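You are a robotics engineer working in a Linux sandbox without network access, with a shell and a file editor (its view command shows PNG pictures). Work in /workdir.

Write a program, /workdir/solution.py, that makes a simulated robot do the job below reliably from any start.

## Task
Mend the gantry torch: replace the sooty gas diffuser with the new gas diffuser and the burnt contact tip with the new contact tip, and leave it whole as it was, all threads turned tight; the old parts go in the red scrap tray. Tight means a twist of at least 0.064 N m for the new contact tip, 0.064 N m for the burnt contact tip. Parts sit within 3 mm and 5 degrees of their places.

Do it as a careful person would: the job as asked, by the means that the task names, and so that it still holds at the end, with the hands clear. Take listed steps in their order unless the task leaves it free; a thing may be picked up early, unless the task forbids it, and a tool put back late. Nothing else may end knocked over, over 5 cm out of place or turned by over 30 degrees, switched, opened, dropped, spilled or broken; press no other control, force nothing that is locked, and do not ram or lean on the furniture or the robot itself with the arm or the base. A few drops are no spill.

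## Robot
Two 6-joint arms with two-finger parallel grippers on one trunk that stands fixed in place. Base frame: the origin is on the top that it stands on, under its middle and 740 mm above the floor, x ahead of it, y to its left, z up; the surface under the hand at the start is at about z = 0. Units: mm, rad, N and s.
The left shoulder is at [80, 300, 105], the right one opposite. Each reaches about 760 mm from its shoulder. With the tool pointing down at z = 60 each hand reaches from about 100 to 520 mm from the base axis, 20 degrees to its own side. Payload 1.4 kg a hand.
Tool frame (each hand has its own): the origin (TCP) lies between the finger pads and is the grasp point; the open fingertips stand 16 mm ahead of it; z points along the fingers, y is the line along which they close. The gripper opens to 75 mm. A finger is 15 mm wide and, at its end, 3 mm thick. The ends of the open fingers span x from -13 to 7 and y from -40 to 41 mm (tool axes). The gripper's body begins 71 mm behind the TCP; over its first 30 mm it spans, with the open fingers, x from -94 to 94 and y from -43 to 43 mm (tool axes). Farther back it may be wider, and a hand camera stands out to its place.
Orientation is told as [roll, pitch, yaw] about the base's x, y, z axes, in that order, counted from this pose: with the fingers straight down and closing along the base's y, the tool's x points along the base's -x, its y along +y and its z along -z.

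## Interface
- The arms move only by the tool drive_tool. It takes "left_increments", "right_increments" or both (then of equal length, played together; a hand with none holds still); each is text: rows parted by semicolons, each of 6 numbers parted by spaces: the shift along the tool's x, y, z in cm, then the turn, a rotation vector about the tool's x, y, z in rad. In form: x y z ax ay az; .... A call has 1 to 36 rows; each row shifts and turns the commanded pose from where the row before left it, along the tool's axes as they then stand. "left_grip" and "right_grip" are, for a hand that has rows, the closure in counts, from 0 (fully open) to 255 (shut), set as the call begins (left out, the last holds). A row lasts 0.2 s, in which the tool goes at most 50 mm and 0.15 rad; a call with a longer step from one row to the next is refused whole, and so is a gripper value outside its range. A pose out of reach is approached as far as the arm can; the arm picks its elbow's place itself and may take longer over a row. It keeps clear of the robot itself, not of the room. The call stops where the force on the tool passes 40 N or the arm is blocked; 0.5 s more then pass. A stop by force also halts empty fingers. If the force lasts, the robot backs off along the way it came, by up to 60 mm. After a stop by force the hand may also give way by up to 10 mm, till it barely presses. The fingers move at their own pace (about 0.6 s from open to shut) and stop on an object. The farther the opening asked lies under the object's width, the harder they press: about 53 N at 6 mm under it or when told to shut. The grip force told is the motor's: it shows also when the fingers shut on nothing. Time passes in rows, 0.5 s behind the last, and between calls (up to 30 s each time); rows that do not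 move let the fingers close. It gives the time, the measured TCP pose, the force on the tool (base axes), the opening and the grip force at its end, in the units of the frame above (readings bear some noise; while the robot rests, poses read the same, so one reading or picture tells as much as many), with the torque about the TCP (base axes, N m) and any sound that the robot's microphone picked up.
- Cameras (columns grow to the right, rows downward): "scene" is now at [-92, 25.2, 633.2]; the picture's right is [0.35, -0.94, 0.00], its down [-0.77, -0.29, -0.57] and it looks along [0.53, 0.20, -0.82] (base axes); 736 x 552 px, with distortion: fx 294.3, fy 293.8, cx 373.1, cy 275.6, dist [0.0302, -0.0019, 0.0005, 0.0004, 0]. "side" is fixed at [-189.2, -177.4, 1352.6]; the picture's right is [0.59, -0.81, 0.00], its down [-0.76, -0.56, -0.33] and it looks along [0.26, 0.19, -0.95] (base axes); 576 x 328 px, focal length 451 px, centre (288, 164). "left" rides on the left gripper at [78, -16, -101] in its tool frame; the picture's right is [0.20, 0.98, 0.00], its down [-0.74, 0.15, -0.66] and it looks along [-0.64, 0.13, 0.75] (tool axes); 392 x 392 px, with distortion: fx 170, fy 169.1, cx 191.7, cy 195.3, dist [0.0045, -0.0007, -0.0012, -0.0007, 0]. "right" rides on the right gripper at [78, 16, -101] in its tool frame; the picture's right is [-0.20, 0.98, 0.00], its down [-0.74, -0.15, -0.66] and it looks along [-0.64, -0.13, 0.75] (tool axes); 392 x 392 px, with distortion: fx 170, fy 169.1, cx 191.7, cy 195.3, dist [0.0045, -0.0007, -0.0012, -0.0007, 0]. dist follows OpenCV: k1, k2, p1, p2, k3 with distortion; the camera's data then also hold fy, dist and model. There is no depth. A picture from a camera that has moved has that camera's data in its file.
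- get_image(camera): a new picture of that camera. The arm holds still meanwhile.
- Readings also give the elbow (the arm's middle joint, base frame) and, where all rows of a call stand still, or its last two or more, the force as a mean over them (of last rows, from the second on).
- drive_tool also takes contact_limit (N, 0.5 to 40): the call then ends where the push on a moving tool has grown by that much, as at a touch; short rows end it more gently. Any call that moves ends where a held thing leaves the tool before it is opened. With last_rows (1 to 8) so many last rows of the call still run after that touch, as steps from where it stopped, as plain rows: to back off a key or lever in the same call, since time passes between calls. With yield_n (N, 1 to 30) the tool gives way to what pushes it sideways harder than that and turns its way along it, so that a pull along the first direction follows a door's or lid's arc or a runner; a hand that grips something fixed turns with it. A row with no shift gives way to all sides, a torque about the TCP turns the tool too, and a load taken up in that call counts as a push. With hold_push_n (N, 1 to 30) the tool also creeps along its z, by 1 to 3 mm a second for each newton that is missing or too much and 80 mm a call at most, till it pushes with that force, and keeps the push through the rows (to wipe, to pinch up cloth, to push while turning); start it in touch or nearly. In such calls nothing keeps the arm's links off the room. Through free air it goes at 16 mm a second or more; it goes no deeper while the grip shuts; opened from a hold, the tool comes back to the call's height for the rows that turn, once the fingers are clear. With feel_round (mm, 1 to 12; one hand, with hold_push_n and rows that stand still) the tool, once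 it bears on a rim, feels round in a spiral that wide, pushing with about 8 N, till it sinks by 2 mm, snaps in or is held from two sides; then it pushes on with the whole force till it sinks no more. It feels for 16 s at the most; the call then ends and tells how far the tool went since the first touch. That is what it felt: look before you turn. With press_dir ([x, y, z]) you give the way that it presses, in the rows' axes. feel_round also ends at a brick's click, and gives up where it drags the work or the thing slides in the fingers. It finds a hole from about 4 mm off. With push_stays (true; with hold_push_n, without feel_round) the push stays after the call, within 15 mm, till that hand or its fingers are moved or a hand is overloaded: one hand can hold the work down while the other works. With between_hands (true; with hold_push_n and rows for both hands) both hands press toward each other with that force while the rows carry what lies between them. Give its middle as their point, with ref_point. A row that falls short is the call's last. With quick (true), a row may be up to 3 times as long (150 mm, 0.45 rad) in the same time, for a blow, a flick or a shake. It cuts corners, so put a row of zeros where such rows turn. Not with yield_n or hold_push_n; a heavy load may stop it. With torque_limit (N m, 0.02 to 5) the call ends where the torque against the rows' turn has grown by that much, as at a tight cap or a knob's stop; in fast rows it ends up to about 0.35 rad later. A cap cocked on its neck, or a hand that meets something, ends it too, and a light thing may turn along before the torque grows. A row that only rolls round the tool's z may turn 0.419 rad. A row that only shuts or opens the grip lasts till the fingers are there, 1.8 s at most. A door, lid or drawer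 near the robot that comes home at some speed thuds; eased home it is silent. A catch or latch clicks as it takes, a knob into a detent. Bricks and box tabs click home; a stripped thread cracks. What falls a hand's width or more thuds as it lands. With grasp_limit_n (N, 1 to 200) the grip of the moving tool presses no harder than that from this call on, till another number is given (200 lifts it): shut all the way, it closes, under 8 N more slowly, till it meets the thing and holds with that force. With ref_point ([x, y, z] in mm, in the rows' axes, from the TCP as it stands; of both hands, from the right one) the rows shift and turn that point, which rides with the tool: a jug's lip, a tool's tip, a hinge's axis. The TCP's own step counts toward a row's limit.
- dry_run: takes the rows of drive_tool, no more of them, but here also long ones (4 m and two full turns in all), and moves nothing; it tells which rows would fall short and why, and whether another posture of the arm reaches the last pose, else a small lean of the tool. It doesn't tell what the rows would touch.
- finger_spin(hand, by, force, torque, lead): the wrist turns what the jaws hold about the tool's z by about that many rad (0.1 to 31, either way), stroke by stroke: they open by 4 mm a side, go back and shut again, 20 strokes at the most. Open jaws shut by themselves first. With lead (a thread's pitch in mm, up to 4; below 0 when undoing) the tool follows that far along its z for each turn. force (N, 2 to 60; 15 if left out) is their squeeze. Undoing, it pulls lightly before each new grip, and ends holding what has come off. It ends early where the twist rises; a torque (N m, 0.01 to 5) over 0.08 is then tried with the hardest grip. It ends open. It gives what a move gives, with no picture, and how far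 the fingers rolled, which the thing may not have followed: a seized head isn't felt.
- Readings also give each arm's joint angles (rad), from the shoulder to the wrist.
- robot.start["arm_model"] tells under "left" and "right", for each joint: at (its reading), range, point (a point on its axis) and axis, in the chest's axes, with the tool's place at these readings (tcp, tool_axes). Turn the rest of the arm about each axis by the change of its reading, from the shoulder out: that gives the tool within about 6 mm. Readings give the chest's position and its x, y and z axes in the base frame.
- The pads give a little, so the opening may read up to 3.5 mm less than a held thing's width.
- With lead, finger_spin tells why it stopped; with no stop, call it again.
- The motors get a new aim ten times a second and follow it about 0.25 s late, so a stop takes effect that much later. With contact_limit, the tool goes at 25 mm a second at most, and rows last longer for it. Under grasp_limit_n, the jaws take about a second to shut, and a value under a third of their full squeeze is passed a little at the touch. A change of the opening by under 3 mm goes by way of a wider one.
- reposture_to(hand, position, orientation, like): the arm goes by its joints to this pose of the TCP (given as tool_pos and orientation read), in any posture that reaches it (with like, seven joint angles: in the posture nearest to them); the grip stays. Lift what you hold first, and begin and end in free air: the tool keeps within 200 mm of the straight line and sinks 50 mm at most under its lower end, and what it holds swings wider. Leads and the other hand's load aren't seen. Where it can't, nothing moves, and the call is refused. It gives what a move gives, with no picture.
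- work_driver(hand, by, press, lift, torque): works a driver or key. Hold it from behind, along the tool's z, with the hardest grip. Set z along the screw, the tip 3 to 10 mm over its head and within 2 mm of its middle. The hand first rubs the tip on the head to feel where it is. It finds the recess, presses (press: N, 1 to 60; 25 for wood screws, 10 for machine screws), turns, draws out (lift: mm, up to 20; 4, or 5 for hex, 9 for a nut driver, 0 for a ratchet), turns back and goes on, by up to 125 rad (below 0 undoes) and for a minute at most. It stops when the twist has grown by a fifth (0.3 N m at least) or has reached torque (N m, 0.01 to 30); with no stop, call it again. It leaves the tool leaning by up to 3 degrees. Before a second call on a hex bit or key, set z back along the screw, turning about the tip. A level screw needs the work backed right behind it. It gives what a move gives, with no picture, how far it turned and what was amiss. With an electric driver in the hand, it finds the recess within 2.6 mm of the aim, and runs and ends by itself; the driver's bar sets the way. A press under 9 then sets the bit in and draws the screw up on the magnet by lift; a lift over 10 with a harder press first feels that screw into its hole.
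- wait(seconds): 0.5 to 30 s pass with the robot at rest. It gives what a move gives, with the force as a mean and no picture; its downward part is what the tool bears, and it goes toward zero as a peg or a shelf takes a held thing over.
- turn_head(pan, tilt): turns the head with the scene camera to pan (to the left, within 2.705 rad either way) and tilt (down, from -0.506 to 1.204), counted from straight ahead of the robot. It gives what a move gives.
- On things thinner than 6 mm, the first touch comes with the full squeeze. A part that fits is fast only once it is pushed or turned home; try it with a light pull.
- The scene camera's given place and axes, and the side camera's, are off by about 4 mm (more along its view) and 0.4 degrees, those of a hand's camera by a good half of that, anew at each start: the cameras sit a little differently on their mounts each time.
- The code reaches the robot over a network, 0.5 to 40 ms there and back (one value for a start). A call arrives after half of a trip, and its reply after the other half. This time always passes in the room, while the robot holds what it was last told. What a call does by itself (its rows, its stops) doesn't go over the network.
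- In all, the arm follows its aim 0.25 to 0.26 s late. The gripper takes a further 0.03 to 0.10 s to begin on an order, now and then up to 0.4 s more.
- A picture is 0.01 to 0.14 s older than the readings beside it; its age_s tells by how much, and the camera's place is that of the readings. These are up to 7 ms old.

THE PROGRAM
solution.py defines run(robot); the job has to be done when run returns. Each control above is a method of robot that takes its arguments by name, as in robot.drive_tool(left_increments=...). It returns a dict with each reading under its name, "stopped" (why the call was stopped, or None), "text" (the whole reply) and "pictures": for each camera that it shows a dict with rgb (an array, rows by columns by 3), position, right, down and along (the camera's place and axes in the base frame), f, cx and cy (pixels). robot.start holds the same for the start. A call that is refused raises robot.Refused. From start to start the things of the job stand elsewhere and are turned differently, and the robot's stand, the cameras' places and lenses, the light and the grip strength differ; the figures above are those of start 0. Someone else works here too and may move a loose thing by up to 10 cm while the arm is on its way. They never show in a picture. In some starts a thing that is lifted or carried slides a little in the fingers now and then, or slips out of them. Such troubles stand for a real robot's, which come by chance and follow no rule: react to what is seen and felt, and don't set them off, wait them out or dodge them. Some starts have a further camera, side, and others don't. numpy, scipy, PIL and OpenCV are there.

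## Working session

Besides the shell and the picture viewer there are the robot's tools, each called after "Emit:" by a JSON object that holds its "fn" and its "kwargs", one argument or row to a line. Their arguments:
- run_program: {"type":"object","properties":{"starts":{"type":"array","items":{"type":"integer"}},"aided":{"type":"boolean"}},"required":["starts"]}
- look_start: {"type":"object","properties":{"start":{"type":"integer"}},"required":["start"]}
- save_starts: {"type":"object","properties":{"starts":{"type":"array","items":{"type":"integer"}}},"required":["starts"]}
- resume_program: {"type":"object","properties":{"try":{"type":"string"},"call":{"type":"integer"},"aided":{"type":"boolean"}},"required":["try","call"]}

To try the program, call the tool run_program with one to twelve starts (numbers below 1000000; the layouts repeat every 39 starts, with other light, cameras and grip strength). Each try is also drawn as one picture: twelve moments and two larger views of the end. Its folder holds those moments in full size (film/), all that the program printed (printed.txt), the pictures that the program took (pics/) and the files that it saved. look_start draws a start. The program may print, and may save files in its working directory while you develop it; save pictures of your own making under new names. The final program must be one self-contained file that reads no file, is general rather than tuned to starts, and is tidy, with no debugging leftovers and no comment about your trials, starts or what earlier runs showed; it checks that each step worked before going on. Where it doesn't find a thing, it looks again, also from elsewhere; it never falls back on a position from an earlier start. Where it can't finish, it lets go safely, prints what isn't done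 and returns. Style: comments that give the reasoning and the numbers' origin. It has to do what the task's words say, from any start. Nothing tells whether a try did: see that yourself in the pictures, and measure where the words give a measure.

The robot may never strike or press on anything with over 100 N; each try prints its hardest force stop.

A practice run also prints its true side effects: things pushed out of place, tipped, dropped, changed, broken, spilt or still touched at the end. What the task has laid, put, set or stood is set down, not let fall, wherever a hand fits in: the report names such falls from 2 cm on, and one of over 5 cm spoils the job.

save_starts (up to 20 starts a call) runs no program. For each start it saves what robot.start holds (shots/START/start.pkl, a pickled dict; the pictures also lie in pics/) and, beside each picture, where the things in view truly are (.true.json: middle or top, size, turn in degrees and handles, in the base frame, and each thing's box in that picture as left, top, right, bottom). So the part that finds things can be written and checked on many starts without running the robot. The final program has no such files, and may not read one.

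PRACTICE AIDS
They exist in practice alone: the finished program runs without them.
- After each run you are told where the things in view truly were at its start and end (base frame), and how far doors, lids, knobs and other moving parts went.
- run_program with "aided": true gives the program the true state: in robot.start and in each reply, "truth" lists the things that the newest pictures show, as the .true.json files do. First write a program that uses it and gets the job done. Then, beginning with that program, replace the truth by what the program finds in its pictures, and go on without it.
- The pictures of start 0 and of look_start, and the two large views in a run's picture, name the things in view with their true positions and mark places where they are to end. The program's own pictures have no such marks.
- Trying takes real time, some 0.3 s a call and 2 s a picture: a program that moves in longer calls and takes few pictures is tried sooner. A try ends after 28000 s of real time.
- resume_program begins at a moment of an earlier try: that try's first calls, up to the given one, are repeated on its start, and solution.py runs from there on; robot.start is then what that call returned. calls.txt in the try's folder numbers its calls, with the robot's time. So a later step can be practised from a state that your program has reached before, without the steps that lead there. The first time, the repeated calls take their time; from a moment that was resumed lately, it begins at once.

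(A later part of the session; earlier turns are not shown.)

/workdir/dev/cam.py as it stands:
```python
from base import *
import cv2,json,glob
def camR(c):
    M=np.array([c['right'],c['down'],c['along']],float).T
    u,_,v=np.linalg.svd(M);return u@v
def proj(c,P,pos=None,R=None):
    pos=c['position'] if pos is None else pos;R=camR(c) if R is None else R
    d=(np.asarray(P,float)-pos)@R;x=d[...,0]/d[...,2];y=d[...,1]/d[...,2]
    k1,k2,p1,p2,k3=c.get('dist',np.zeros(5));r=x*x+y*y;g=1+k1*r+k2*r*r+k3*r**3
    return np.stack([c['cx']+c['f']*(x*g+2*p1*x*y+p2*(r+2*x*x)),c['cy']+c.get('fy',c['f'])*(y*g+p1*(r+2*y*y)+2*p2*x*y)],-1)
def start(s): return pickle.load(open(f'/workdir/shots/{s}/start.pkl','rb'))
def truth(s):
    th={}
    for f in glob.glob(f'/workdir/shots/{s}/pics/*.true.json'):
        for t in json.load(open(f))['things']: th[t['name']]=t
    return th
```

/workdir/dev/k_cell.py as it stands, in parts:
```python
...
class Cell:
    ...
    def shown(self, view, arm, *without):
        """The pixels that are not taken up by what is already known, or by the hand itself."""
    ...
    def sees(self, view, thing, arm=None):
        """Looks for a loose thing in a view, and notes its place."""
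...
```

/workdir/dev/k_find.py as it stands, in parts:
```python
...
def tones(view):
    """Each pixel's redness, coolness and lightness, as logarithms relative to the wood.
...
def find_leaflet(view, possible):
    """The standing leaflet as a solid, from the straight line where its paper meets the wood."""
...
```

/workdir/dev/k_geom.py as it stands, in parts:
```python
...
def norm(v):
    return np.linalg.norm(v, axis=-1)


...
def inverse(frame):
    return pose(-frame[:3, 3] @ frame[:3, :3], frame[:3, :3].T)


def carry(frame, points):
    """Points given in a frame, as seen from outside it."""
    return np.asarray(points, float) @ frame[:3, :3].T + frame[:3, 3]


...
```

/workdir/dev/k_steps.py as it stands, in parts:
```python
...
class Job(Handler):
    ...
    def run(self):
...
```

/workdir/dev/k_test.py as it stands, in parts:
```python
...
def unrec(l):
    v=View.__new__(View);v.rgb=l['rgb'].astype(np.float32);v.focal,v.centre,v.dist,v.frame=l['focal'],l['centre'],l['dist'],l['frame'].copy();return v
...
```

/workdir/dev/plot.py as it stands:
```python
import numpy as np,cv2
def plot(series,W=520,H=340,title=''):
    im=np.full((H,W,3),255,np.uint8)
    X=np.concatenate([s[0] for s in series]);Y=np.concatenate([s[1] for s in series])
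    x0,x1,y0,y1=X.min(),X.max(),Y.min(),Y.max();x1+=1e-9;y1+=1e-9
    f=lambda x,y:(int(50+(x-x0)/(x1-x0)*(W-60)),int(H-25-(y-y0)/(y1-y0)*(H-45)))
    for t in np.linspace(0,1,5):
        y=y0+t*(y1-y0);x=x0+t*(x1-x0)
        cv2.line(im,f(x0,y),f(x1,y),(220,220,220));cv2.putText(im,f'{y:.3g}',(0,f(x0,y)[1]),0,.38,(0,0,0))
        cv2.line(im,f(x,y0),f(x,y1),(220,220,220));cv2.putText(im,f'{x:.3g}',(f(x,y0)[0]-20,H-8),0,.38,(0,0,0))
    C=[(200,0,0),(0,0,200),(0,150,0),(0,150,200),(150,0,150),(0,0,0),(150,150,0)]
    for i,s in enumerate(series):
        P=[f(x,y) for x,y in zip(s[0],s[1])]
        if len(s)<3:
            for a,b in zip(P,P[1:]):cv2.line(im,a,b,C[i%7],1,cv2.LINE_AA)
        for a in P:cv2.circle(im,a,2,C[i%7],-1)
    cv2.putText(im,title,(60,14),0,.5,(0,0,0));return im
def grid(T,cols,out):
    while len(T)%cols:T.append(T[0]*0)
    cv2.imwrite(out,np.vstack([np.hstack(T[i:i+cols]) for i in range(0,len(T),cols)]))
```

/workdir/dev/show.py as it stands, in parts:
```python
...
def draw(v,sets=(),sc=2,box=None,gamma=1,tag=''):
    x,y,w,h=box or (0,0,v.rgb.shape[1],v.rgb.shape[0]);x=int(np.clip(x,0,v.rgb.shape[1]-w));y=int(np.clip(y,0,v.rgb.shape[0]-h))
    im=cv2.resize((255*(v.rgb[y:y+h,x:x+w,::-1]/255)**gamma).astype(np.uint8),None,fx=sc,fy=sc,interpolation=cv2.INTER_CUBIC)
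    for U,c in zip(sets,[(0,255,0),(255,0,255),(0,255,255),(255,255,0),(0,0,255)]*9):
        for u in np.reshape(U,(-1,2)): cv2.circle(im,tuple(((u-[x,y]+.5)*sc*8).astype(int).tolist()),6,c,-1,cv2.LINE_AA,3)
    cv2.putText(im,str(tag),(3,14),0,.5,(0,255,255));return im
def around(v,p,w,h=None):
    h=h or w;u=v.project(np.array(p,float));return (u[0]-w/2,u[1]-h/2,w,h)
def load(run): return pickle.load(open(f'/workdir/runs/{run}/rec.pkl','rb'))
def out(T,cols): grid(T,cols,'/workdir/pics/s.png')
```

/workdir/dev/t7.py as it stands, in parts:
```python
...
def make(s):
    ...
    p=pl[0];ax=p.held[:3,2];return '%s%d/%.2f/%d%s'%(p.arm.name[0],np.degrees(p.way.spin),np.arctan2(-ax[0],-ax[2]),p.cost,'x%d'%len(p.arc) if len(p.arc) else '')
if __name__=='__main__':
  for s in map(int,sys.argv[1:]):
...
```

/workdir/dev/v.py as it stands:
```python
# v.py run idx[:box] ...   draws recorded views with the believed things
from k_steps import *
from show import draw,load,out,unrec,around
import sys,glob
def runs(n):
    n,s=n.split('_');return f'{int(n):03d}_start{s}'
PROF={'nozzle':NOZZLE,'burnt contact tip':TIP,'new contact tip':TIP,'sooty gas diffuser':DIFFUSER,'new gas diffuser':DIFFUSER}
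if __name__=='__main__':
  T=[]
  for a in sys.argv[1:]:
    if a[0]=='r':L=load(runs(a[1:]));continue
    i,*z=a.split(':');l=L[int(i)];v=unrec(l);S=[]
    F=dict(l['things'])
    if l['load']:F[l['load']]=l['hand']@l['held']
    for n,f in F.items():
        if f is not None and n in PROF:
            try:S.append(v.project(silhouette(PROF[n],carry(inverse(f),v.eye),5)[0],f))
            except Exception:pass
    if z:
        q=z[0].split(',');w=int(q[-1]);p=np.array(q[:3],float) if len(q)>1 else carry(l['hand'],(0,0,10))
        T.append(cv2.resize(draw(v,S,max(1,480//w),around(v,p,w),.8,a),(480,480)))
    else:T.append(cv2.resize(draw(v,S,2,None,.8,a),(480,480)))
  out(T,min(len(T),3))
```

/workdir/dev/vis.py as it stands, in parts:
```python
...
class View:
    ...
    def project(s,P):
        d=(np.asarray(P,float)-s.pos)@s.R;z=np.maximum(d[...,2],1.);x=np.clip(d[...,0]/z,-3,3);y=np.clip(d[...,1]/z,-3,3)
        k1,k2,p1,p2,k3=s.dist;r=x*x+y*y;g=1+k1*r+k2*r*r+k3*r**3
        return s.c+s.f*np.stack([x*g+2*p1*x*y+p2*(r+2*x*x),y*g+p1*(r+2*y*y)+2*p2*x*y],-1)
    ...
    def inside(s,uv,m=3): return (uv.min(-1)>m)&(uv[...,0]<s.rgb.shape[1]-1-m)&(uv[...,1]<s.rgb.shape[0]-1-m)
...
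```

```bash
cd /workdir/dev; cat show.py; echo; ./lg 22 1 fit_tip 50; echo ------; ./lg 22 2 prepare 60
```

```text
from k_test import *
from plot import grid
def draw(v,sets=(),sc=2,box=None,gamma=1,tag=''):
    x,y,w,h=box or (0,0,v.rgb.shape[1],v.rgb.shape[0]);x=int(np.clip(x,0,v.rgb.shape[1]-w));y=int(np.clip(y,0,v.rgb.shape[0]-h))
    im=cv2.resize((255*(v.rgb[y:y+h,x:x+w,::-1]/255)**gamma).astype(np.uint8),None,fx=sc,fy=sc,interpolation=cv2.INTER_CUBIC)
    for U,c in zip(sets,[(0,255,0),(255,0,255),(0,255,255),(255,255,0),(0,0,255)]*9):
        for u in np.reshape(U,(-1,2)): cv2.circle(im,tuple(((u-[x,y]+.5)*sc*8).astype(int).tolist()),6,c,-1,cv2.LINE_AA,3)
    cv2.putText(im,str(tag),(3,14),0,.5,(0,255,255));return im
def around(v,p,w,h=None):
    h=h or w;u=v.project(np.array(p,float));return (u[0]-w/2,u[1]-h/2,w,h)
def load(run): return pickle.load(open(f'/workdir/runs/{run}/rec.pkl','rb'))
def out(T,cols): grid(T,cols,'/workdir/pics/s.png')

 219 575 fit_tip ========
 221 582 sees new contact tip [ 71. -229.8 5.5] lying170 fit0.84 err [-4. 1.2 -0.5]
 221 582 sees nozzle [-101.1 116.8 38. ] up fit0.95 err [-0.1 -0.2 0. ]
 221 582 survey #27
 224 594 approach new contact tip cost31 op29 arc0 r [ 66.8 -230.2 93.3] h-10 l0.47 o28.9
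 225 594 sight_torch #28 False r [ 66.8 -230.2 93.3] h-10 l0.47 o28.9 sd1.6
 225 594 sees new contact tip [ 71.6 -230.3 5.5] lying170 fit0.85 err [-3.4 0.7 -0.5]
 227 597 sight_torch #29 False r [ 67.4 -231.2 46.2] h-10 l0.47 o28.9 sd1.6
 227 597 sees new contact tip NO (true [ 75. -231. 6.])
 227 597 TROUBLE the new contact tip is no longer there
 227 597 recover ========
 231 606 fit_tip ========
 231 606 search new contact tip
 232 606 sees new contact tip NO (true [ 75. -231. 6.])
 232 606 sees nozzle [-101.1 116.8 38. ] up fit0.95 err [-0.1 -0.2 0. ]
 232 606 survey #30
 235 615 sight_torch #31 True r [-47.8 -46.3 176.7] h44 l0.33 o43.0 sd0.3
 235 615 sees new contact tip [ 66. -229.1 5.5] lying0 fit0.83 err [-9. 1.9 -0.5]
 239 634 approach new contact tip cost40 op29 arc0 r [ 56.5 -228.5 93.1] h0 l0.43 o29.1
 240 634 sight_torch #32 False r [ 56.5 -228.5 93.1] h0 l0.43 o29.1 sd1.6
 240 634 sees new contact tip NO (true [ 75. -231. 6.])
 240 634 TROUBLE the new contact tip is no longer there
 240 634 recover ========
 242 640 fit_tip ========
 242 640 search new contact tip
 243 640 sees new contact tip NO (true [ 75. -231. 6.])
 243 640 sees nozzle [-101.1 116.8 38. ] up fit0.95 err [-0.1 -0.2 0. ]
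 243 640 survey #33
 246 648 sight_torch #34 True r [-53.1 -43.6 176.2] h45 l0.33 o29.1 sd0.3
 246 648 sees new contact tip NO (true [ 75. -231. 6.])
 249 654 sight_torch #35 True r [ 4.9 -20.9 174.3] h105 l0.33 o29.1 sd0.2
 249 654 sees new contact tip NO (true [ 75. -231. 6.])
 253 668 sight_torch #36 True l [-39.8 59.2 177.9] h-60 l0.32 o33.2 sd0.2
 253 668 sees new contact tip NO (true [ 75. -231. 6.])
 256 674 sight_torch #37 True l [ 23.1 40. 143.2] h-119 l0.32 o33.2 sd0.2
 256 674 sees new contact tip NO (true [ 75. -231. 6.])
 260 687 sight_torch #38 True r [ 45.1 -88.2 174.6] h29 l0.31 o29.1 sd0.2
 260 687 sees new contact tip NO (true [ 75. -231. 6.])
 264 700 sight_torch #39 True r [-110.7 -72.1 176.5] h59 l0.33 o29.1 sd0.3
 264 700 sees new contact tip NO (true [ 75. -231. 6.])
 268 713 sight_torch #40 True l [ 45.9 280.3 172.9] h-29 l0.31 o33.2 sd0.3
 268 713 sees new contact tip NO (true [ 75. -231. 6.])
 272 725 sight_torch #41 True l [-90.1 236.9 175.9] h-60 l0.33 o33.2 sd0.4
 272 725 sees new contact tip NO (true [ 75. -231. 6.])
 276 736 sight_torch #42 False r [ 35.3 -267.4 173.5] h-15 l0.31 o29.1 sd1.3
 276 736 sees new contact tip NO (true [ 75. -231. 6.])
 280 742 sight_torch #43 False r [ -80.7 -303.7 142.3] h-44 l0.33 o29.1 sd1.6
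 280 742 sees new contact tip NO (true [ 75. -231. 6.])
 284 748 sight_torch #44 False l [ 37.4 457.4 173.7] h14 l0.31 o33.2 sd1.7
 284 748 sees new contact tip NO (true [ 75. -231. 6.])
------
 0 0 prepare ========
 8 13 sees new contact tip NO (true [36. 5. 31.])
 8 13 sees new gas diffuser [-168.8 -110.9 10. ] up fit0.95 err [ 1.2 -0.9 0. ]
 8 13 survey #0
 11 22 sight_torch #1 True r [-50.8 -30.8 214.6] h61 l0.33 o74.9 sd0.7
 14 28 sight_torch #2 True r [-67.9 32.9 173.2] h15 l0.31 o74.9 sd0.4
 18 40 sight_torch #3 True r [ -6.9 56.4 147.8] h119 l0.44 o74.9 sd0.5
 23 57 sight_torch #4 True l [-66.2 120. 212.3] h-45 l0.32 o75.0 sd0.5
 26 64 sight_torch #5 True l [ 12.2 104.7 176.5] h-104 l0.45 o75.0 sd0.4
 30 74 sight_torch #6 True l [-53.1 55.8 147.6] h0 l0.31 o75.0 sd0.3
 30 74 search new contact tip
 32 82 sees new contact tip NO (true [36. 5. 31.])
 32 82 sees new gas diffuser [-168.9 -111. 10. ] up fit1.03 err [ 1.1 -1. 0. ]
 32 82 survey #7
 35 90 sight_torch #8 True r [-50.8 -48.3 175.9] h44 l0.31 o74.9 sd0.4
 35 90 sees new contact tip NO (true [36. 5. 31.])
 38 96 sight_torch #9 True r [ -0.9 -67.1 175.5] h89 l0.33 o74.9 sd0.4
 38 96 sees new contact tip NO (true [36. 5. 31.])
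 42 110 sight_torch #10 True l [-37.8 60.2 175. ] h-60 l0.31 o75.0 sd0.3
 42 110 sees new contact tip NO (true [36. 5. 31.])
 45 116 sight_torch #11 True l [-67.9 19.4 174.3] h-15 l0.32 o75.0 sd0.3
 45 116 sees new contact tip NO (true [36. 5. 31.])
 49 129 sight_torch #12 True r [ -14. -141.1 172.7] h29 l0.31 o74.9 sd0.4
 49 129 sees new contact tip [64. 38.8 5.5] lying50 fit0.68 err [ 28. 33.8 -25.5]
 50 135 take_nozzle_off ========
 51 135 sees new contact tip NO (true [36. 5. 31.])
 51 135 sees new gas diffuser [-168.9 -111.2 10. ] up fit1.03 err [ 1.1 -1.2 0. ]
 51 135 survey #13
 54 146 approach nozzle cost6 op45 arc0 r [ -3.6 -3.2 223. ] h59 l0.43 o46.2
 55 146 sight_torch #14 True r [ -3.8 -3.5 222.6] h59 l0.42 o46.2 sd0.3
 62 160 shut_on r [ -1.8 -3.7 122.1] h59 l0.42 o27.4 F[-1.2 -0.9 0.1]
 63 163 !! drive_tool ['heard: pop'] None
 63 163 lift r [ -3.5 -5.2 220.5] h60 l0.41 o27.4
 66 168 sight_torch #15 True r [-112.7 37.5 130. ] h59 l0.39 o27.4 sd0.4 load err [ 0.2 -1.4 -0.2]
 66 168 measure_load [ 5. -0.6 -0.9 -0.2 -5.5 0. ] 98 -> err [ 1.2 -0.5 -1.4]
 66 168 bring r [-112.7 37.5 130. ] h59 l0.39 o27.4 goal [-109.6 42.6 0. ]
 68 172 let_go r [-113.7 36.1 58.4] h60 l0.31 o27.4 foot [-111.8 38.2 -0.3] F[0.5 1.4 2.3]
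 71 178 search nozzle
 73 186 sees new contact tip NO (true [36. 5. 31.])
 73 186 sees new gas diffuser [-168.9 -110.9 10. ] up fit1.03 err [ 1.1 -0.9 0. ]
 73 186 sees nozzle [-113.8 37.2 38. ] up fit1.02 err [0.2 0.2 0. ]
 73 186 survey #16
 73 186 scrap ======== burnt contact tip
 74 186 sees new contact tip NO (true [36. 5. 31.])
 74 186 sees new gas diffuser [-168.8 -110.9 10. ] up fit1.03 err [ 1.2 -0.9 0. ]
 74 186 sees nozzle [-113.8 37.2 38. ] up fit1.01 err [0.2 0.2 0. ]
 74 186 survey #17
 77 199 approach burnt contact tip cost11 op28 arc9 l [ 1. 1.5 170. ] h-120 l0.43 o28.3
 78 199 sight_torch #18 True l [ 1.1 1.3 169.2] h-120 l0.43 o28.3 sd0.4
 84 210 shut_on l [ 1.8 2.8 120.3] h-119 l0.42 o11.9 F[ 2.3 -2.5 1.6]
 92 235 shut_on l [ 2.6 3.7 121.1] h-120 l0.42 o12.1 F[0.1 0.5 0.1]
 100 260 shut_on l [ 2.5 3.2 122.1] h-119 l0.42 o11.9 F[-0.4 1. -0.2]
 106 282 shut_on l [ 2.6 3.6 122.8] h-119 l0.42 o11.8 F[-0.6 1.2 -0.5]
 111 299 sight_torch #19 True l [ 1.5 3.9 122.6] h-119 l0.43 o27.8 sd0.3
 113 303 shut_on l [ 1.5 3.3 122.1] h-120 l0.42 o11.9 F[ 2.1 -1.7 1.3]
 119 325 shut_on l [ 2. 3. 122.1] h-120 l0.42 o12.2 F[ 2.9 -2.5 0.8]
 126 348 shut_on l [ 3.5 3.9 121.7] h-119 l0.42 o11.8 F[ 0.7 -2.2 -0.4]
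 133 371 shut_on l [ 2.7 3.7 123.3] h-120 l0.42 o12.1 F[-0.4 0.5 0.6]
 136 382 holds_fast True rose -0.1 l [ -3.9 -0.1 124.2] h0 l0.41 o12.0
 140 392 sight_torch #20 True l [ 1.3 3.5 124.3] h-120 l0.42 o28.0 sd0.3
```

```bash
cd /workdir/dev; ./lg 22 5 fit_tip 40; cat t6.py; ls ../shots | wc -l
```

```text
 284 679 fit_tip ========
 286 686 sees new contact tip [-40.4 -71.8 22.5] up fit0.95 err [ 0.6 0.2 -0.5]
 286 686 sees nozzle [ 70.8 -108. 38. ] up fit1.02 err [-0.2 1. 0. ]
 286 686 sees sooty gas diffuser NO (true [ -9. 331. 14.])
 286 686 survey #27
 290 697 approach new contact tip cost48 op29 arc0 r [-44.5 -72.4 97.4] h-44 l0.28 o29.0
 291 697 sight_torch #28 True r [-44.8 -71.4 97.4] h-44 l0.28 o29.0 sd0.3
 291 697 sees new contact tip [-40.1 -73.2 22.5] up fit1.01 err [ 0.9 -1.2 -0.5]
 293 699 sight_torch #29 True r [-41.1 -70.9 65.8] h-45 l0.28 o29.0 sd0.2
 293 699 sees new contact tip [-40.3 -72.9 22.5] up fit1.01 err [ 0.7 -0.9 -0.5]
 296 704 TROUBLE the right arm stopped: out of reach
 296 704 recover ========
 299 708 TROUBLE the right arm stopped: out of reach
 299 708 recover ========
 301 711 TROUBLE the right arm stopped: out of reach
 301 711 recover ========
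 303 714 TROUBLE the right arm stopped: out of reach
 303 714 recover ========
 305 716 TROUBLE the right arm stopped: out of reach
 305 716 recover ========
 307 719 TROUBLE the right arm stopped: out of reach
 307 719 recover ========
 309 722 TROUBLE the right arm stopped: out of reach
 309 722 recover ========
 311 725 TROUBLE the right arm stopped: out of reach
 311 725 recover ========
 313 728 TROUBLE the right arm stopped: out of reach
 313 728 recover ========
 315 730 TROUBLE the right arm stopped: out of reach
 315 730 recover ========
 317 733 TROUBLE the right arm stopped: out of reach
 317 733 recover ========
 319 736 TROUBLE the right arm stopped: out of reach
from k_find import *
from show import *
from cam import start,truth
import sys
for s in range(39):
    st=start(s);t=truth(s);v=View(st['pictures']['scene'],given_pose(st['pictures']['scene']));t0=time.time()
    N=np.array(t['long copper nozzle']['centre'])*FLAT
    T=find_torch(v)
    if T is None: print(s,'no torch');continue
    v.frame=inverse(T)@v.frame;base=pose(-T[:3,3]*FLAT)
    ok=lambda p:-60<p[0]+N[0]<560 and abs(p[1]+N[1])<600
    lf=find_leaflet(v,ok);L=t['leaflet'];a=np.radians(L['yaw']+90);e=np.array(L['centre'])*FLAT-N-96.5*turn(UP*a)[:,0]
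    le=(carry(inverse(lf[0].frame@pose(-80*AHEAD)),e)[:2].round(),round(np.degrees(np.arctan2(-lf[0].frame[0,1],lf[0].frame[1,1])-a),1),round(lf[0].half[1])) if lf else None
    solids=TORCH+robot_solids(base)+lf+[Solid(pose(),65,141,radius=15)];r=[]
    for th in(Tray('red scrap tray',scarlet,(50,65),32),Box('rack',grey,(15,45),16),Part('new contact tip',copper,TIP,94,20,11),WhiteRing('new gas diffuser',grey,DIFFUSER,79,13,20)):
        shown=1-cv2.dilate(painted(v,[x.outline() for x in solids],np.zeros(2),v.rgb.shape[:2]),np.ones((3,3)))
        if th.find(v,shown,ok):
            solids+=th.solids();tt=t.get(th.name)
            r.append('%s %.2f %s %s'%(th.name[-4:],th.fit,(th.centre-(tt['centre']-N if tt else 0)).round().astype(int)[:2],int(th.votes.argmax())))
        else:r.append(th.name[-4:]+' --')
    print(s,*r,'%.1f'%(time.time()-t0))
39
```

```bash
cd /workdir/dev; python3 v.py r22_1 27:75,-231,6,60 28 29 31 32 r22_2 8 9 10 11
```

```text
(no output)
```

View /workdir/pics/s.png

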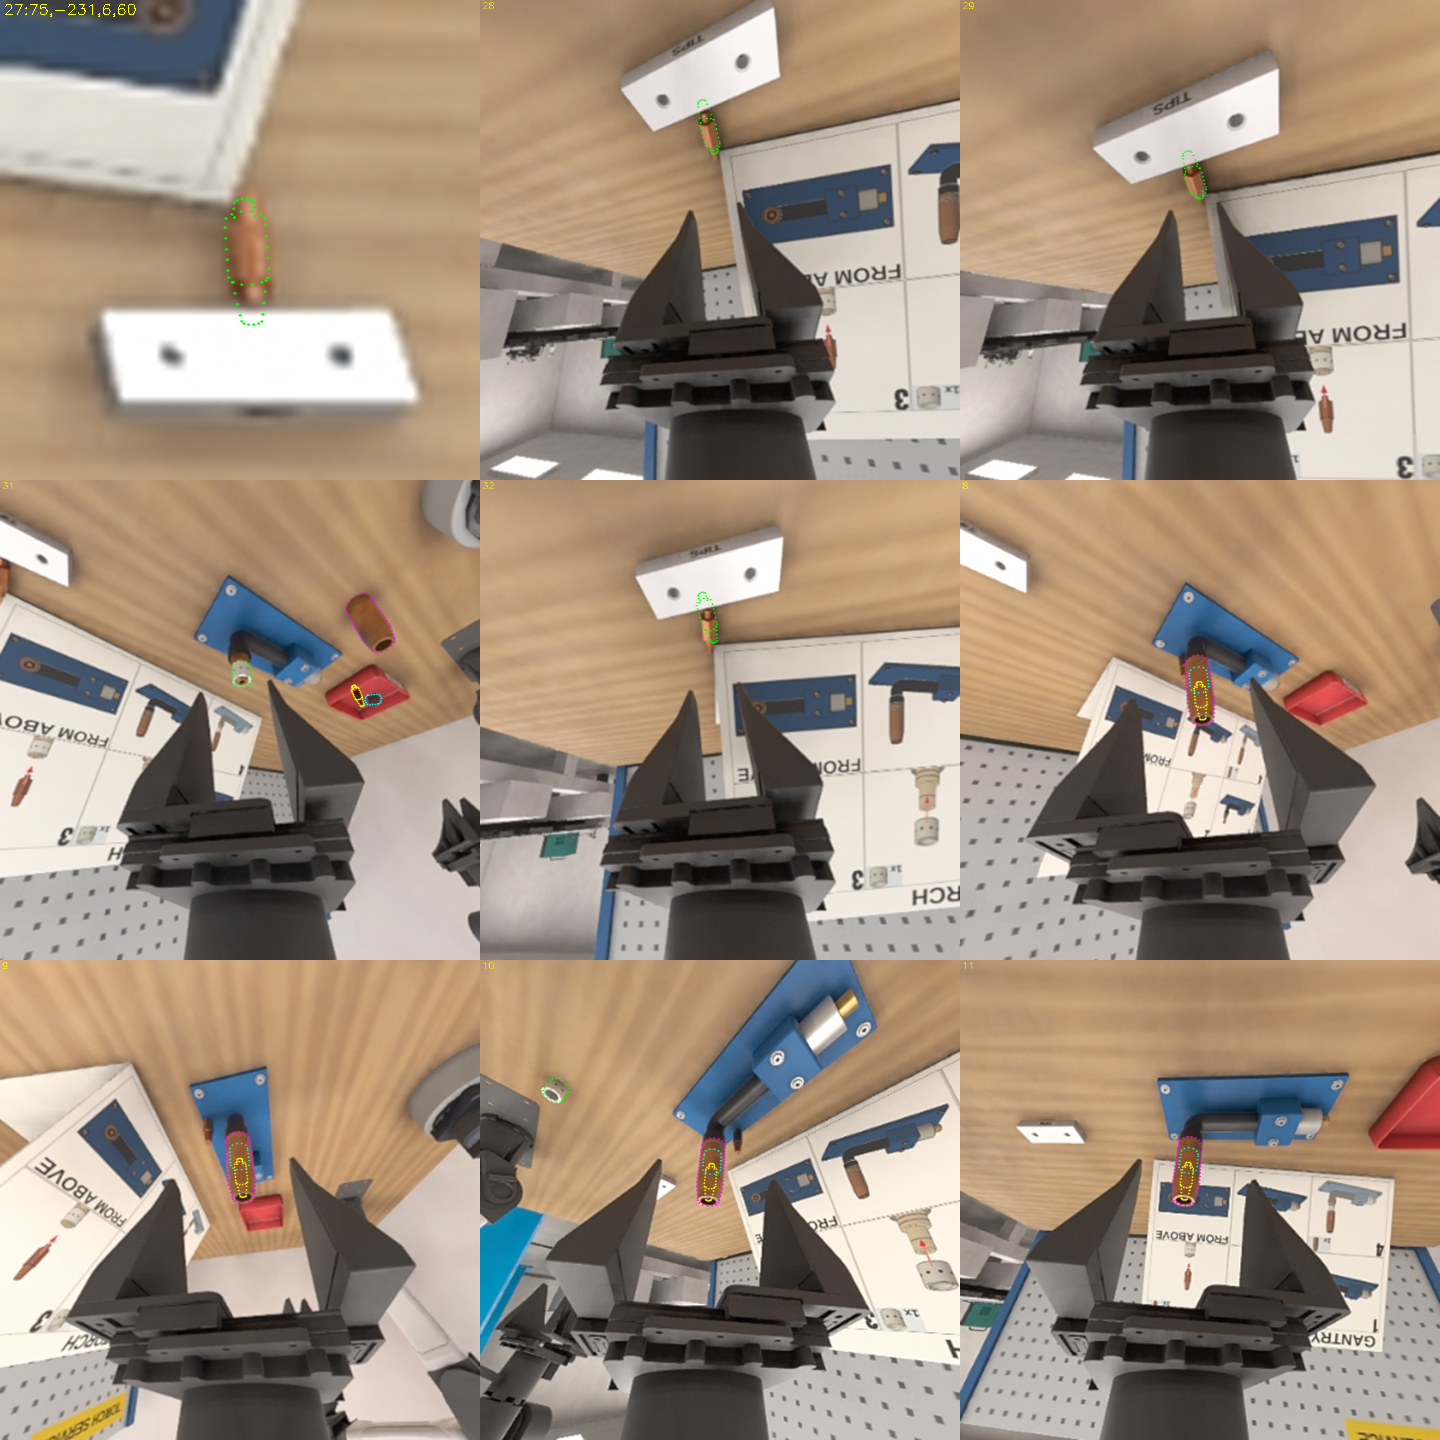

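```bash
cd /workdir/dev; cat k_test.py | head -50; cat > t10.py <<'E'
# offline finder on recorded views: t10.py thing run_start ...
from k_steps import *
from t7 import make
from show import *
import sys
def runs(n):
    n,s=n.split('_');return f'{int(n):03d}_start{s}'
class Fake:
    pass
def replay(run,name,show=(),fresh=False):
    s=int(run.split('_')[1])%39;L=load(runs(run));j=make(s);th=[t for t in j.things if name in t.name][0];th.frame=None;T=[]
    real=j.arms;key={'nozzle':'long copper nozzle'}.get(th.name,th.name)
    for i,l in enumerate(L):
        v=unrec(l)
        if l['load']==th.name:
            th.frame=None;continue
        for t in j.things:
            if t is not th:t.frame=l['things'][t.name];t.mounted=t.frame is not None and t.frame[2,3]>50
        f=l['things'][th.name]
        if f is not None and f[2,3]>50:continue
        arm=None
        if l['tag']=='survey':j.leaflet=find_leaflet(v,j.on_bench) or j.leaflet;j.arms=real
        else:
            if i<2 or (i<5 and l['h']=='left'):continue
            arm=Fake();arm.name=l['h'];arm.hand=l['hand'];arm.opening=l['opening'];arm.held=l['held']
            arm.load=l['load'] and [t for t in j.things if t.name==l['load']][0];j.arms=[a for a in real if a.name!=arm.name]
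        tr=l['truth'].get(key)
        if fresh:th.frame=None
        r=j.sees(v,th,arm);near=tr is not None and arm and norm(tr[0]-v.eye)<330 and v.inside(v.project(tr[0]),10)
        if r or near or (not arm and i<12):
            m='%s #%d %s '%(run,i,l['h'] or 'head')
            if r:
                vt=th.votes;k=vt.argmax();opp=vt[1+(k-1+18)%36] if k else vt[1:].max()
                m+='%s fit%.2f err%s votes %.2f/%.2f/up%.2f'%('up' if th.standing else 'lying%d'%np.degrees(np.arctan2(th.frame[1,2],th.frame[0,2])),th.fit,tr and (th.centre-tr[0]).round(1),vt[k],opp,vt[0])
            else:m+='NO'
            print(m)
        if i in show:
            sh=j.shown(v,arm,th);p=tr[0] if tr else th.centre;w=90 if arm else 45
            S=[v.project(silhouette(th.profile,carry(inverse(th.frame),v.eye),3)[0],th.frame)] if r else []
            T.append(cv2.resize(draw(v,S,360//w,around(v,p,w),.8,'%s %d'%(run,i)),(360,360)))
            u=copy.copy(v);u.rgb=np.dstack([th.tone(*tones(v))*255,th.tone(*tones(v))*255,(1-sh)*200]).astype(np.float32)
            T.append(cv2.resize(draw(u,S,360//w,around(v,p,w),1),(360,360)))
    return T
if __name__=='__main__':
    T=[]
    for a in sys.argv[2:]:
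        r,*sh=a.split(':');T+=replay(r,sys.argv[1],[int(x) for x in sh[0].split(',')] if sh else ())
    if T:out(T,4)
E
OMP_NUM_THREADS=1 python3 t10.py "new contact" 22_1:27,28,29,32 22_2:9,10,12 22_11:27 2>&1 | cut -c1-120 | awk 'NR<100'
```

```text
from k_arm import *
import pickle,time
np.set_printoptions(precision=2,suppress=True,linewidth=170)
NOZ=[(65,13.75),(122,13.75),(141,10.5)]
def sight_torch(arm,view,top=141,profile=None,first=False):
    S=arm.camera_slopes();doubt=S@arm.doubt@S.T;hand=inverse(arm.hand);op=arm.opening
    def edges(torch,reach):
        H=hand@torch
        solid=lambda p:in_torch(p,top)|in_hand(carry(H,p),op)
        E=[plate_edges(view,torch,reach,solid)]
        if profile is not None and reach<5: E.append(turned_edges(view,torch,reach,profile,lambda p:in_hand(carry(hand,p),op),profile[0][0]+2))
        return joined(E)
    sp=np.sqrt(np.trace(doubt[:3,:3]))
    s0=rough_torch(view,doubt) if sp>6 else np.zeros(6)
    if s0 is None: return 0,
    step,cov,n=match(view,edges,np.eye(4),doubt,(8,6,4,3,2.5) if sp>2.5 else (4,3,2.5),s0);torch=nudge(step)
    old=arm.hand
    if n>=(100 if sp>6 else 40):
        view.frame=inverse(torch)@view.frame;arm.learn(view.frame,cov)
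    return n,step_of(arm.hand@inverse(old))[3:]*1e3,arm.hand[:3,3]-old[:3,3],np.sqrt(np.diag(cov))[:3]
class Rec:
    """records pictures with the believed poses"""
    def __init__(s): s.L=[]
    def add(s,tag,arm,view,**kw):
        s.L.append(dict(tag=tag,h=arm.name,rgb=view.rgb.astype(np.uint8),focal=view.focal,centre=view.centre,dist=view.dist,frame=view.frame.copy(),hand=arm.hand,opening=arm.opening,link=arm.link.copy(),**kw))
    def save(s): pickle.dump(s.L,open('rec.pkl','wb'))
def unrec(l):
    v=View.__new__(View);v.rgb=l['rgb'].astype(np.float32);v.focal,v.centre,v.dist,v.frame=l['focal'],l['centre'],l['dist'],l['frame'].copy();return v
def truths(r): return {t['name']:t for t in r['truth']}
def save_arm(a,**kw): pickle.dump({k:v for k,v in a.__dict__.items() if k not in('robot','reply')}|kw,open('arm.pkl','wb'))
def load_arm(robot,run):
    a=Arm.__new__(Arm);a.__dict__.update(pickle.load(open(f'/workdir/runs/{run}/arm.pkl','rb')));a.robot=robot;a.reply=robot.start;return a
def heard(a): return [l for l in a.reply['text'].split('\n') if 'heard' in l or 'stop' in l]
def tr(a,name,cam='scene'):
    t=truths(a.robot.get_image(camera=cam)).get(name);return t and (t['centre'],t['yaw'],t['tilt'])
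GP=np.array([-1,0,8.])
def G(h,z=114,lean=.28,xy=(0,0)): return hand_at((*xy,z),np.radians(h),lean)@pose(-GP)
def looker(a,rec,name,top=139):
    def look(tag,show=True,fit=True,**kw):
        g=a.robot.get_image(camera=a.name);v=View(g['pictures'][a.name],a.camera_on(a.hand));r=sight_torch(a,v,top,**kw) if fit else [0];t=truths(g).get(name);rec.add(tag,a,v,truth=truths(g))
        if show:print(tag,r[0],carry(a.hand,GP).round(1),'h',round(np.degrees(heading_of(a.hand))),a.opening,a.reply[a.name+'_ft_force'],a.reply[a.name+'_ft_torque'][2],t and (*[int(x) for x in t['centre']],t['yaw'],t['tilt']),*heard(a))
        return t
    return look
22_1 #0 head lying170 fit0.78 err[-4.6  1.  -0.5] votes 0.79/0.73/up0.55
22_1 #7 head lying170 fit0.88 err[-5.2  1.1 -0.5] votes 1.19/1.11/up0.84
22_1 #10 head lying170 fit0.85 err[-4.7  1.2 -0.5] votes 1.37/1.29/up0.98
22_1 #11 head lying170 fit0.85 err[-5.   1.2 -0.5] votes 1.46/1.38/up1.05
22_1 #17 head lying170 fit0.85 err[-4.6  1.1 -0.5] votes 1.52/1.43/up1.09
22_1 #21 head lying170 fit0.84 err[-4.   1.3 -0.5] votes 1.54/1.45/up1.12
22_1 #22 right lying170 fit0.72 err[-11.4   2.7  -0.5] votes 1.40/1.33/up1.10
22_1 #27 head lying170 fit0.84 err[-4.   1.2 -0.5] votes 1.47/1.39/up1.10
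22_1 #28 right lying170 fit0.85 err[-3.4  0.7 -0.5] votes 1.51/1.40/up1.28
22_1 #29 right NO
22_1 #30 head lying170 fit0.84 err[-4.4  1.2 -0.5] votes 1.53/1.43/up1.22
22_1 #31 right lying170 fit0.93 err[-8.2  1.9 -0.5] votes 1.53/1.48/up1.31
22_1 #32 right lying170 fit0.79 err[-3.8  0.7 -0.5] votes 1.49/1.40/up1.35
22_1 #33 head lying170 fit0.85 err[-4.   1.  -0.5] votes 1.53/1.44/up1.24
22_1 #38 right lying170 fit0.86 err[-3.2  0.3 -0.5] votes 1.56/1.50/up1.17
22_1 #42 right lying170 fit0.78 err[-3.   0.1 -0.5] votes 1.48/1.40/up1.28
22_1 #43 right lying170 fit0.82 err[-6.1 -1.2 -0.5] votes 1.47/1.38/up0.64
22_1 #46 head lying170 fit0.84 err[-4.2  1.3 -0.5] votes 1.52/1.43/up0.88
22_1 #51 right lying170 fit0.86 err[-3.5  0.4 -0.5] votes 1.55/1.50/up0.99
22_1 #55 right lying170 fit0.79 err[-4.4  0.4 -0.5] votes 1.48/1.40/up1.20
22_1 #56 right NO
22_1 #59 head lying170 fit0.85 err[-4.9  1.5 -0.5] votes 1.53/1.45/up1.16
22_1 #64 right lying170 fit0.88 err[-3.8  0.4 -0.5] votes 1.57/1.51/up1.12
22_1 #68 right lying170 fit0.74 err[-1.4 -0.3 -0.5] votes 1.47/1.39/up1.25
22_1 #69 right lying170 fit0.81 err[-3.4 -2.8 -0.5] votes 1.48/1.43/up1.29
22_1 #72 head lying170 fit0.84 err[-4.3  1.3 -0.5] votes 1.52/1.46/up1.21
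22_1 #77 right lying170 fit0.85 err[-3.6  0.4 -0.5] votes 1.54/1.51/up1.15
22_1 #81 right lying170 fit0.77 err[-3.5  0.4 -0.5] votes 1.47/1.39/up1.28
22_1 #82 right lying170 fit0.82 err[-5.2 -1.6 -0.5] votes 1.47/1.39/up0.64
22_2 #0 head NO
22_2 #2 right NO
22_2 #5 left lying90 fit0.70 err[  2.5 -22.  -17.5] votes 0.70/0.69/up0.57
22_2 #6 left NO
22_2 #7 head NO
22_2 #8 right NO
22_2 #9 right lying-100 fit0.68 err[  8.4  19.3 -17.5] votes 0.86/0.86/up0.85
22_2 #10 left up fit0.63 err[ 18.5 -16.6  -8.5] votes 0.95/0.77/up0.95
22_2 #11 left NO
22_2 #12 right NO
22_2 #14 right NO
22_2 #15 right NO
22_2 #18 left up fit0.65 err[ 1.1 -2.9 -0.5] votes 1.04/0.82/up1.04
22_2 #19 left up fit0.66 err[ 1.3 -2.9 -0.5] votes 1.10/0.96/up1.10
22_2 #20 left up fit0.66 err[ 1.3 -3.1 -0.5] votes 1.13/1.04/up1.13
22_2 #21 left up fit0.69 err[ 1.1 -3.  -0.5] votes 1.17/1.09/up1.17
22_2 #25 left up fit0.79 err[ 18.9 -12.9  -8.5] votes 1.21/0.87/up1.21
22_2 #31 left up fit0.72 err[ 16.9 -12.7  -8.5] votes 1.20/0.98/up1.20
22_2 #32 left up fit0.84 err[ 21.8 -15.3  -8.5] votes 1.18/1.03/up1.18
22_2 #33 left up fit0.69 err[ 17.  -11.6  -8.5] votes 1.16/1.08/up1.16
22_2 #35 left NO
22_2 #37 right NO
22_2 #38 right up fit0.64 err[ 3.7  3.8 -0.5] votes 1.15/0.92/up1.15
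22_2 #39 left up fit0.64 err[ 19.  -17.7  -8.5] votes 1.12/0.93/up1.12
22_2 #40 left NO
22_2 #41 right NO
22_2 #42 left NO
22_2 #44 right up fit0.67 err[21.9 14.4 -8.5] votes 1.13/0.93/up1.13
22_2 #45 left up fit0.63 err[ 8.   5.1 -0.5] votes 1.12/1.05/up1.12
22_2 #47 right lying29 fit0.77 err[ 31.2  20.4 -25.5] votes 1.20/1.11/up1.18
22_2 #48 left lying40 fit0.75 err[ 27.6  21.7 -25.5] votes 1.24/1.15/up1.16
22_2 #49 left up fit0.72 err[18.3 19.4 -8.5] votes 1.22/1.16/up1.22
22_2 #50 right NO
22_2 #52 right up fit0.71 err[21.8 14.7 -8.5] votes 1.23/1.18/up1.23
22_2 #53 right NO
22_2 #54 left NO
22_2 #55 left NO
22_2 #56 right lying50 fit0.77 err[ 28.1  33.5 -25.5] votes 1.28/1.23/up1.14
22_2 #65 right lying29 fit0.71 err[ 35.1  23.2 -25.5] votes 1.17/1.11/up1.13
22_2 #66 right lying80 fit0.62 err[ 11.3  28.7 -25.5] votes 0.62/0.58/up0.55
22_2 #67 left lying-40 fit0.63 err[ 33.8 -31.4 -25.5] votes 0.57/0.56/up0.53
22_2 #68 right lying-59 fit0.63 err[ 19.9 -21.8 -25.5] votes 0.64/0.61/up0.55
22_2 #69 right up fit0.70 err[ 3.7 -6.6 -0.5] votes 0.90/0.81/up0.90
22_2 #70 right NO
22_11 #0 head up fit0.67 err[-1.9 -0.7 -0.5] votes 0.67/0.41/up0.67
22_11 #2 right up fit0.96 err[-1.4  1.3 -0.5] votes 1.22/0.96/up1.22
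22_11 #3 right up fit0.97 err[ 1.3 -1.3 -0.5] votes 1.50/1.08/up1.50
22_11 #5 left up fit0.86 err[-0.3 -1.3 -0.5] votes 1.52/1.00/up1.52
22_11 #7 head up fit0.76 err[-1.8 -0.8 -0.5] votes 1.44/0.78/up1.44
22_11 #9 right up fit0.95 err[-1.2  1.8 -0.5] votes 1.59/1.04/up1.59
22_11 #10 head up fit0.77 err[-2.  -0.8 -0.5] votes 1.48/0.78/up1.48
22_11 #11 head up fit0.76 err[-1.9 -0.7 -0.5] votes 1.42/0.76/up1.42
22_11 #12 left up fit0.77 err[-0.6 -0.5 -0.5] votes 1.40/0.99/up1.40
22_11 #13 left up fit0.85 err[-0.8 -1.3 -0.5] votes 1.47/1.34/up1.47
22_11 #14 left up fit0.87 err[-1.4 -2.  -0.5] votes 1.53/1.51/up1.53
22_11 #15 left lying-120 fit0.90 err[-14.4 -24.2 -25.5] votes 1.58/1.57/up1.49
22_11 #18 head up fit0.75 err[-1.9 -0.7 -0.5] votes 1.42/1.08/up1.42
22_11 #19 left up fit0.83 err[ 1.1 -8.5 -8.5] votes 1.46/0.98/up1.46
22_11 #22 head up fit0.76 err[-1.9 -0.8 -0.5] votes 1.42/0.76/up1.42
22_11 #23 right up fit0.90 err[-0.6 -0.3 -0.5] votes 1.53/1.04/up1.53
22_11 #24 right up fit0.80 err[-0.2  0.1 -0.5] votes 1.32/1.07/up1.32
22_11 #25 right up fit0.87 err[-0.4 -0.3 -0.5] votes 1.45/0.80/up1.45
22_11 #26 right up fit0.94 err[-0.1 -0.1 -0.5] votes 1.59/0.84/up1.59
22_11 #27 right up fit0.88 err[-0.3 -0.2 -0.5] votes 1.60/0.81/up1.60
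22_11 #28 head up fit0.76 err[-1.9 -0.8 -0.5] votes 1.48/0.74/up1.48
22_11 #29 left up fit0.92 err[-0.4 -2.5 -0.5] votes 1.57/1.09/up1.57
22_11 #30 left up fit0.97 err[-0.6 -2.5 -0.5] votes 1.67/1.34/up1.67
```

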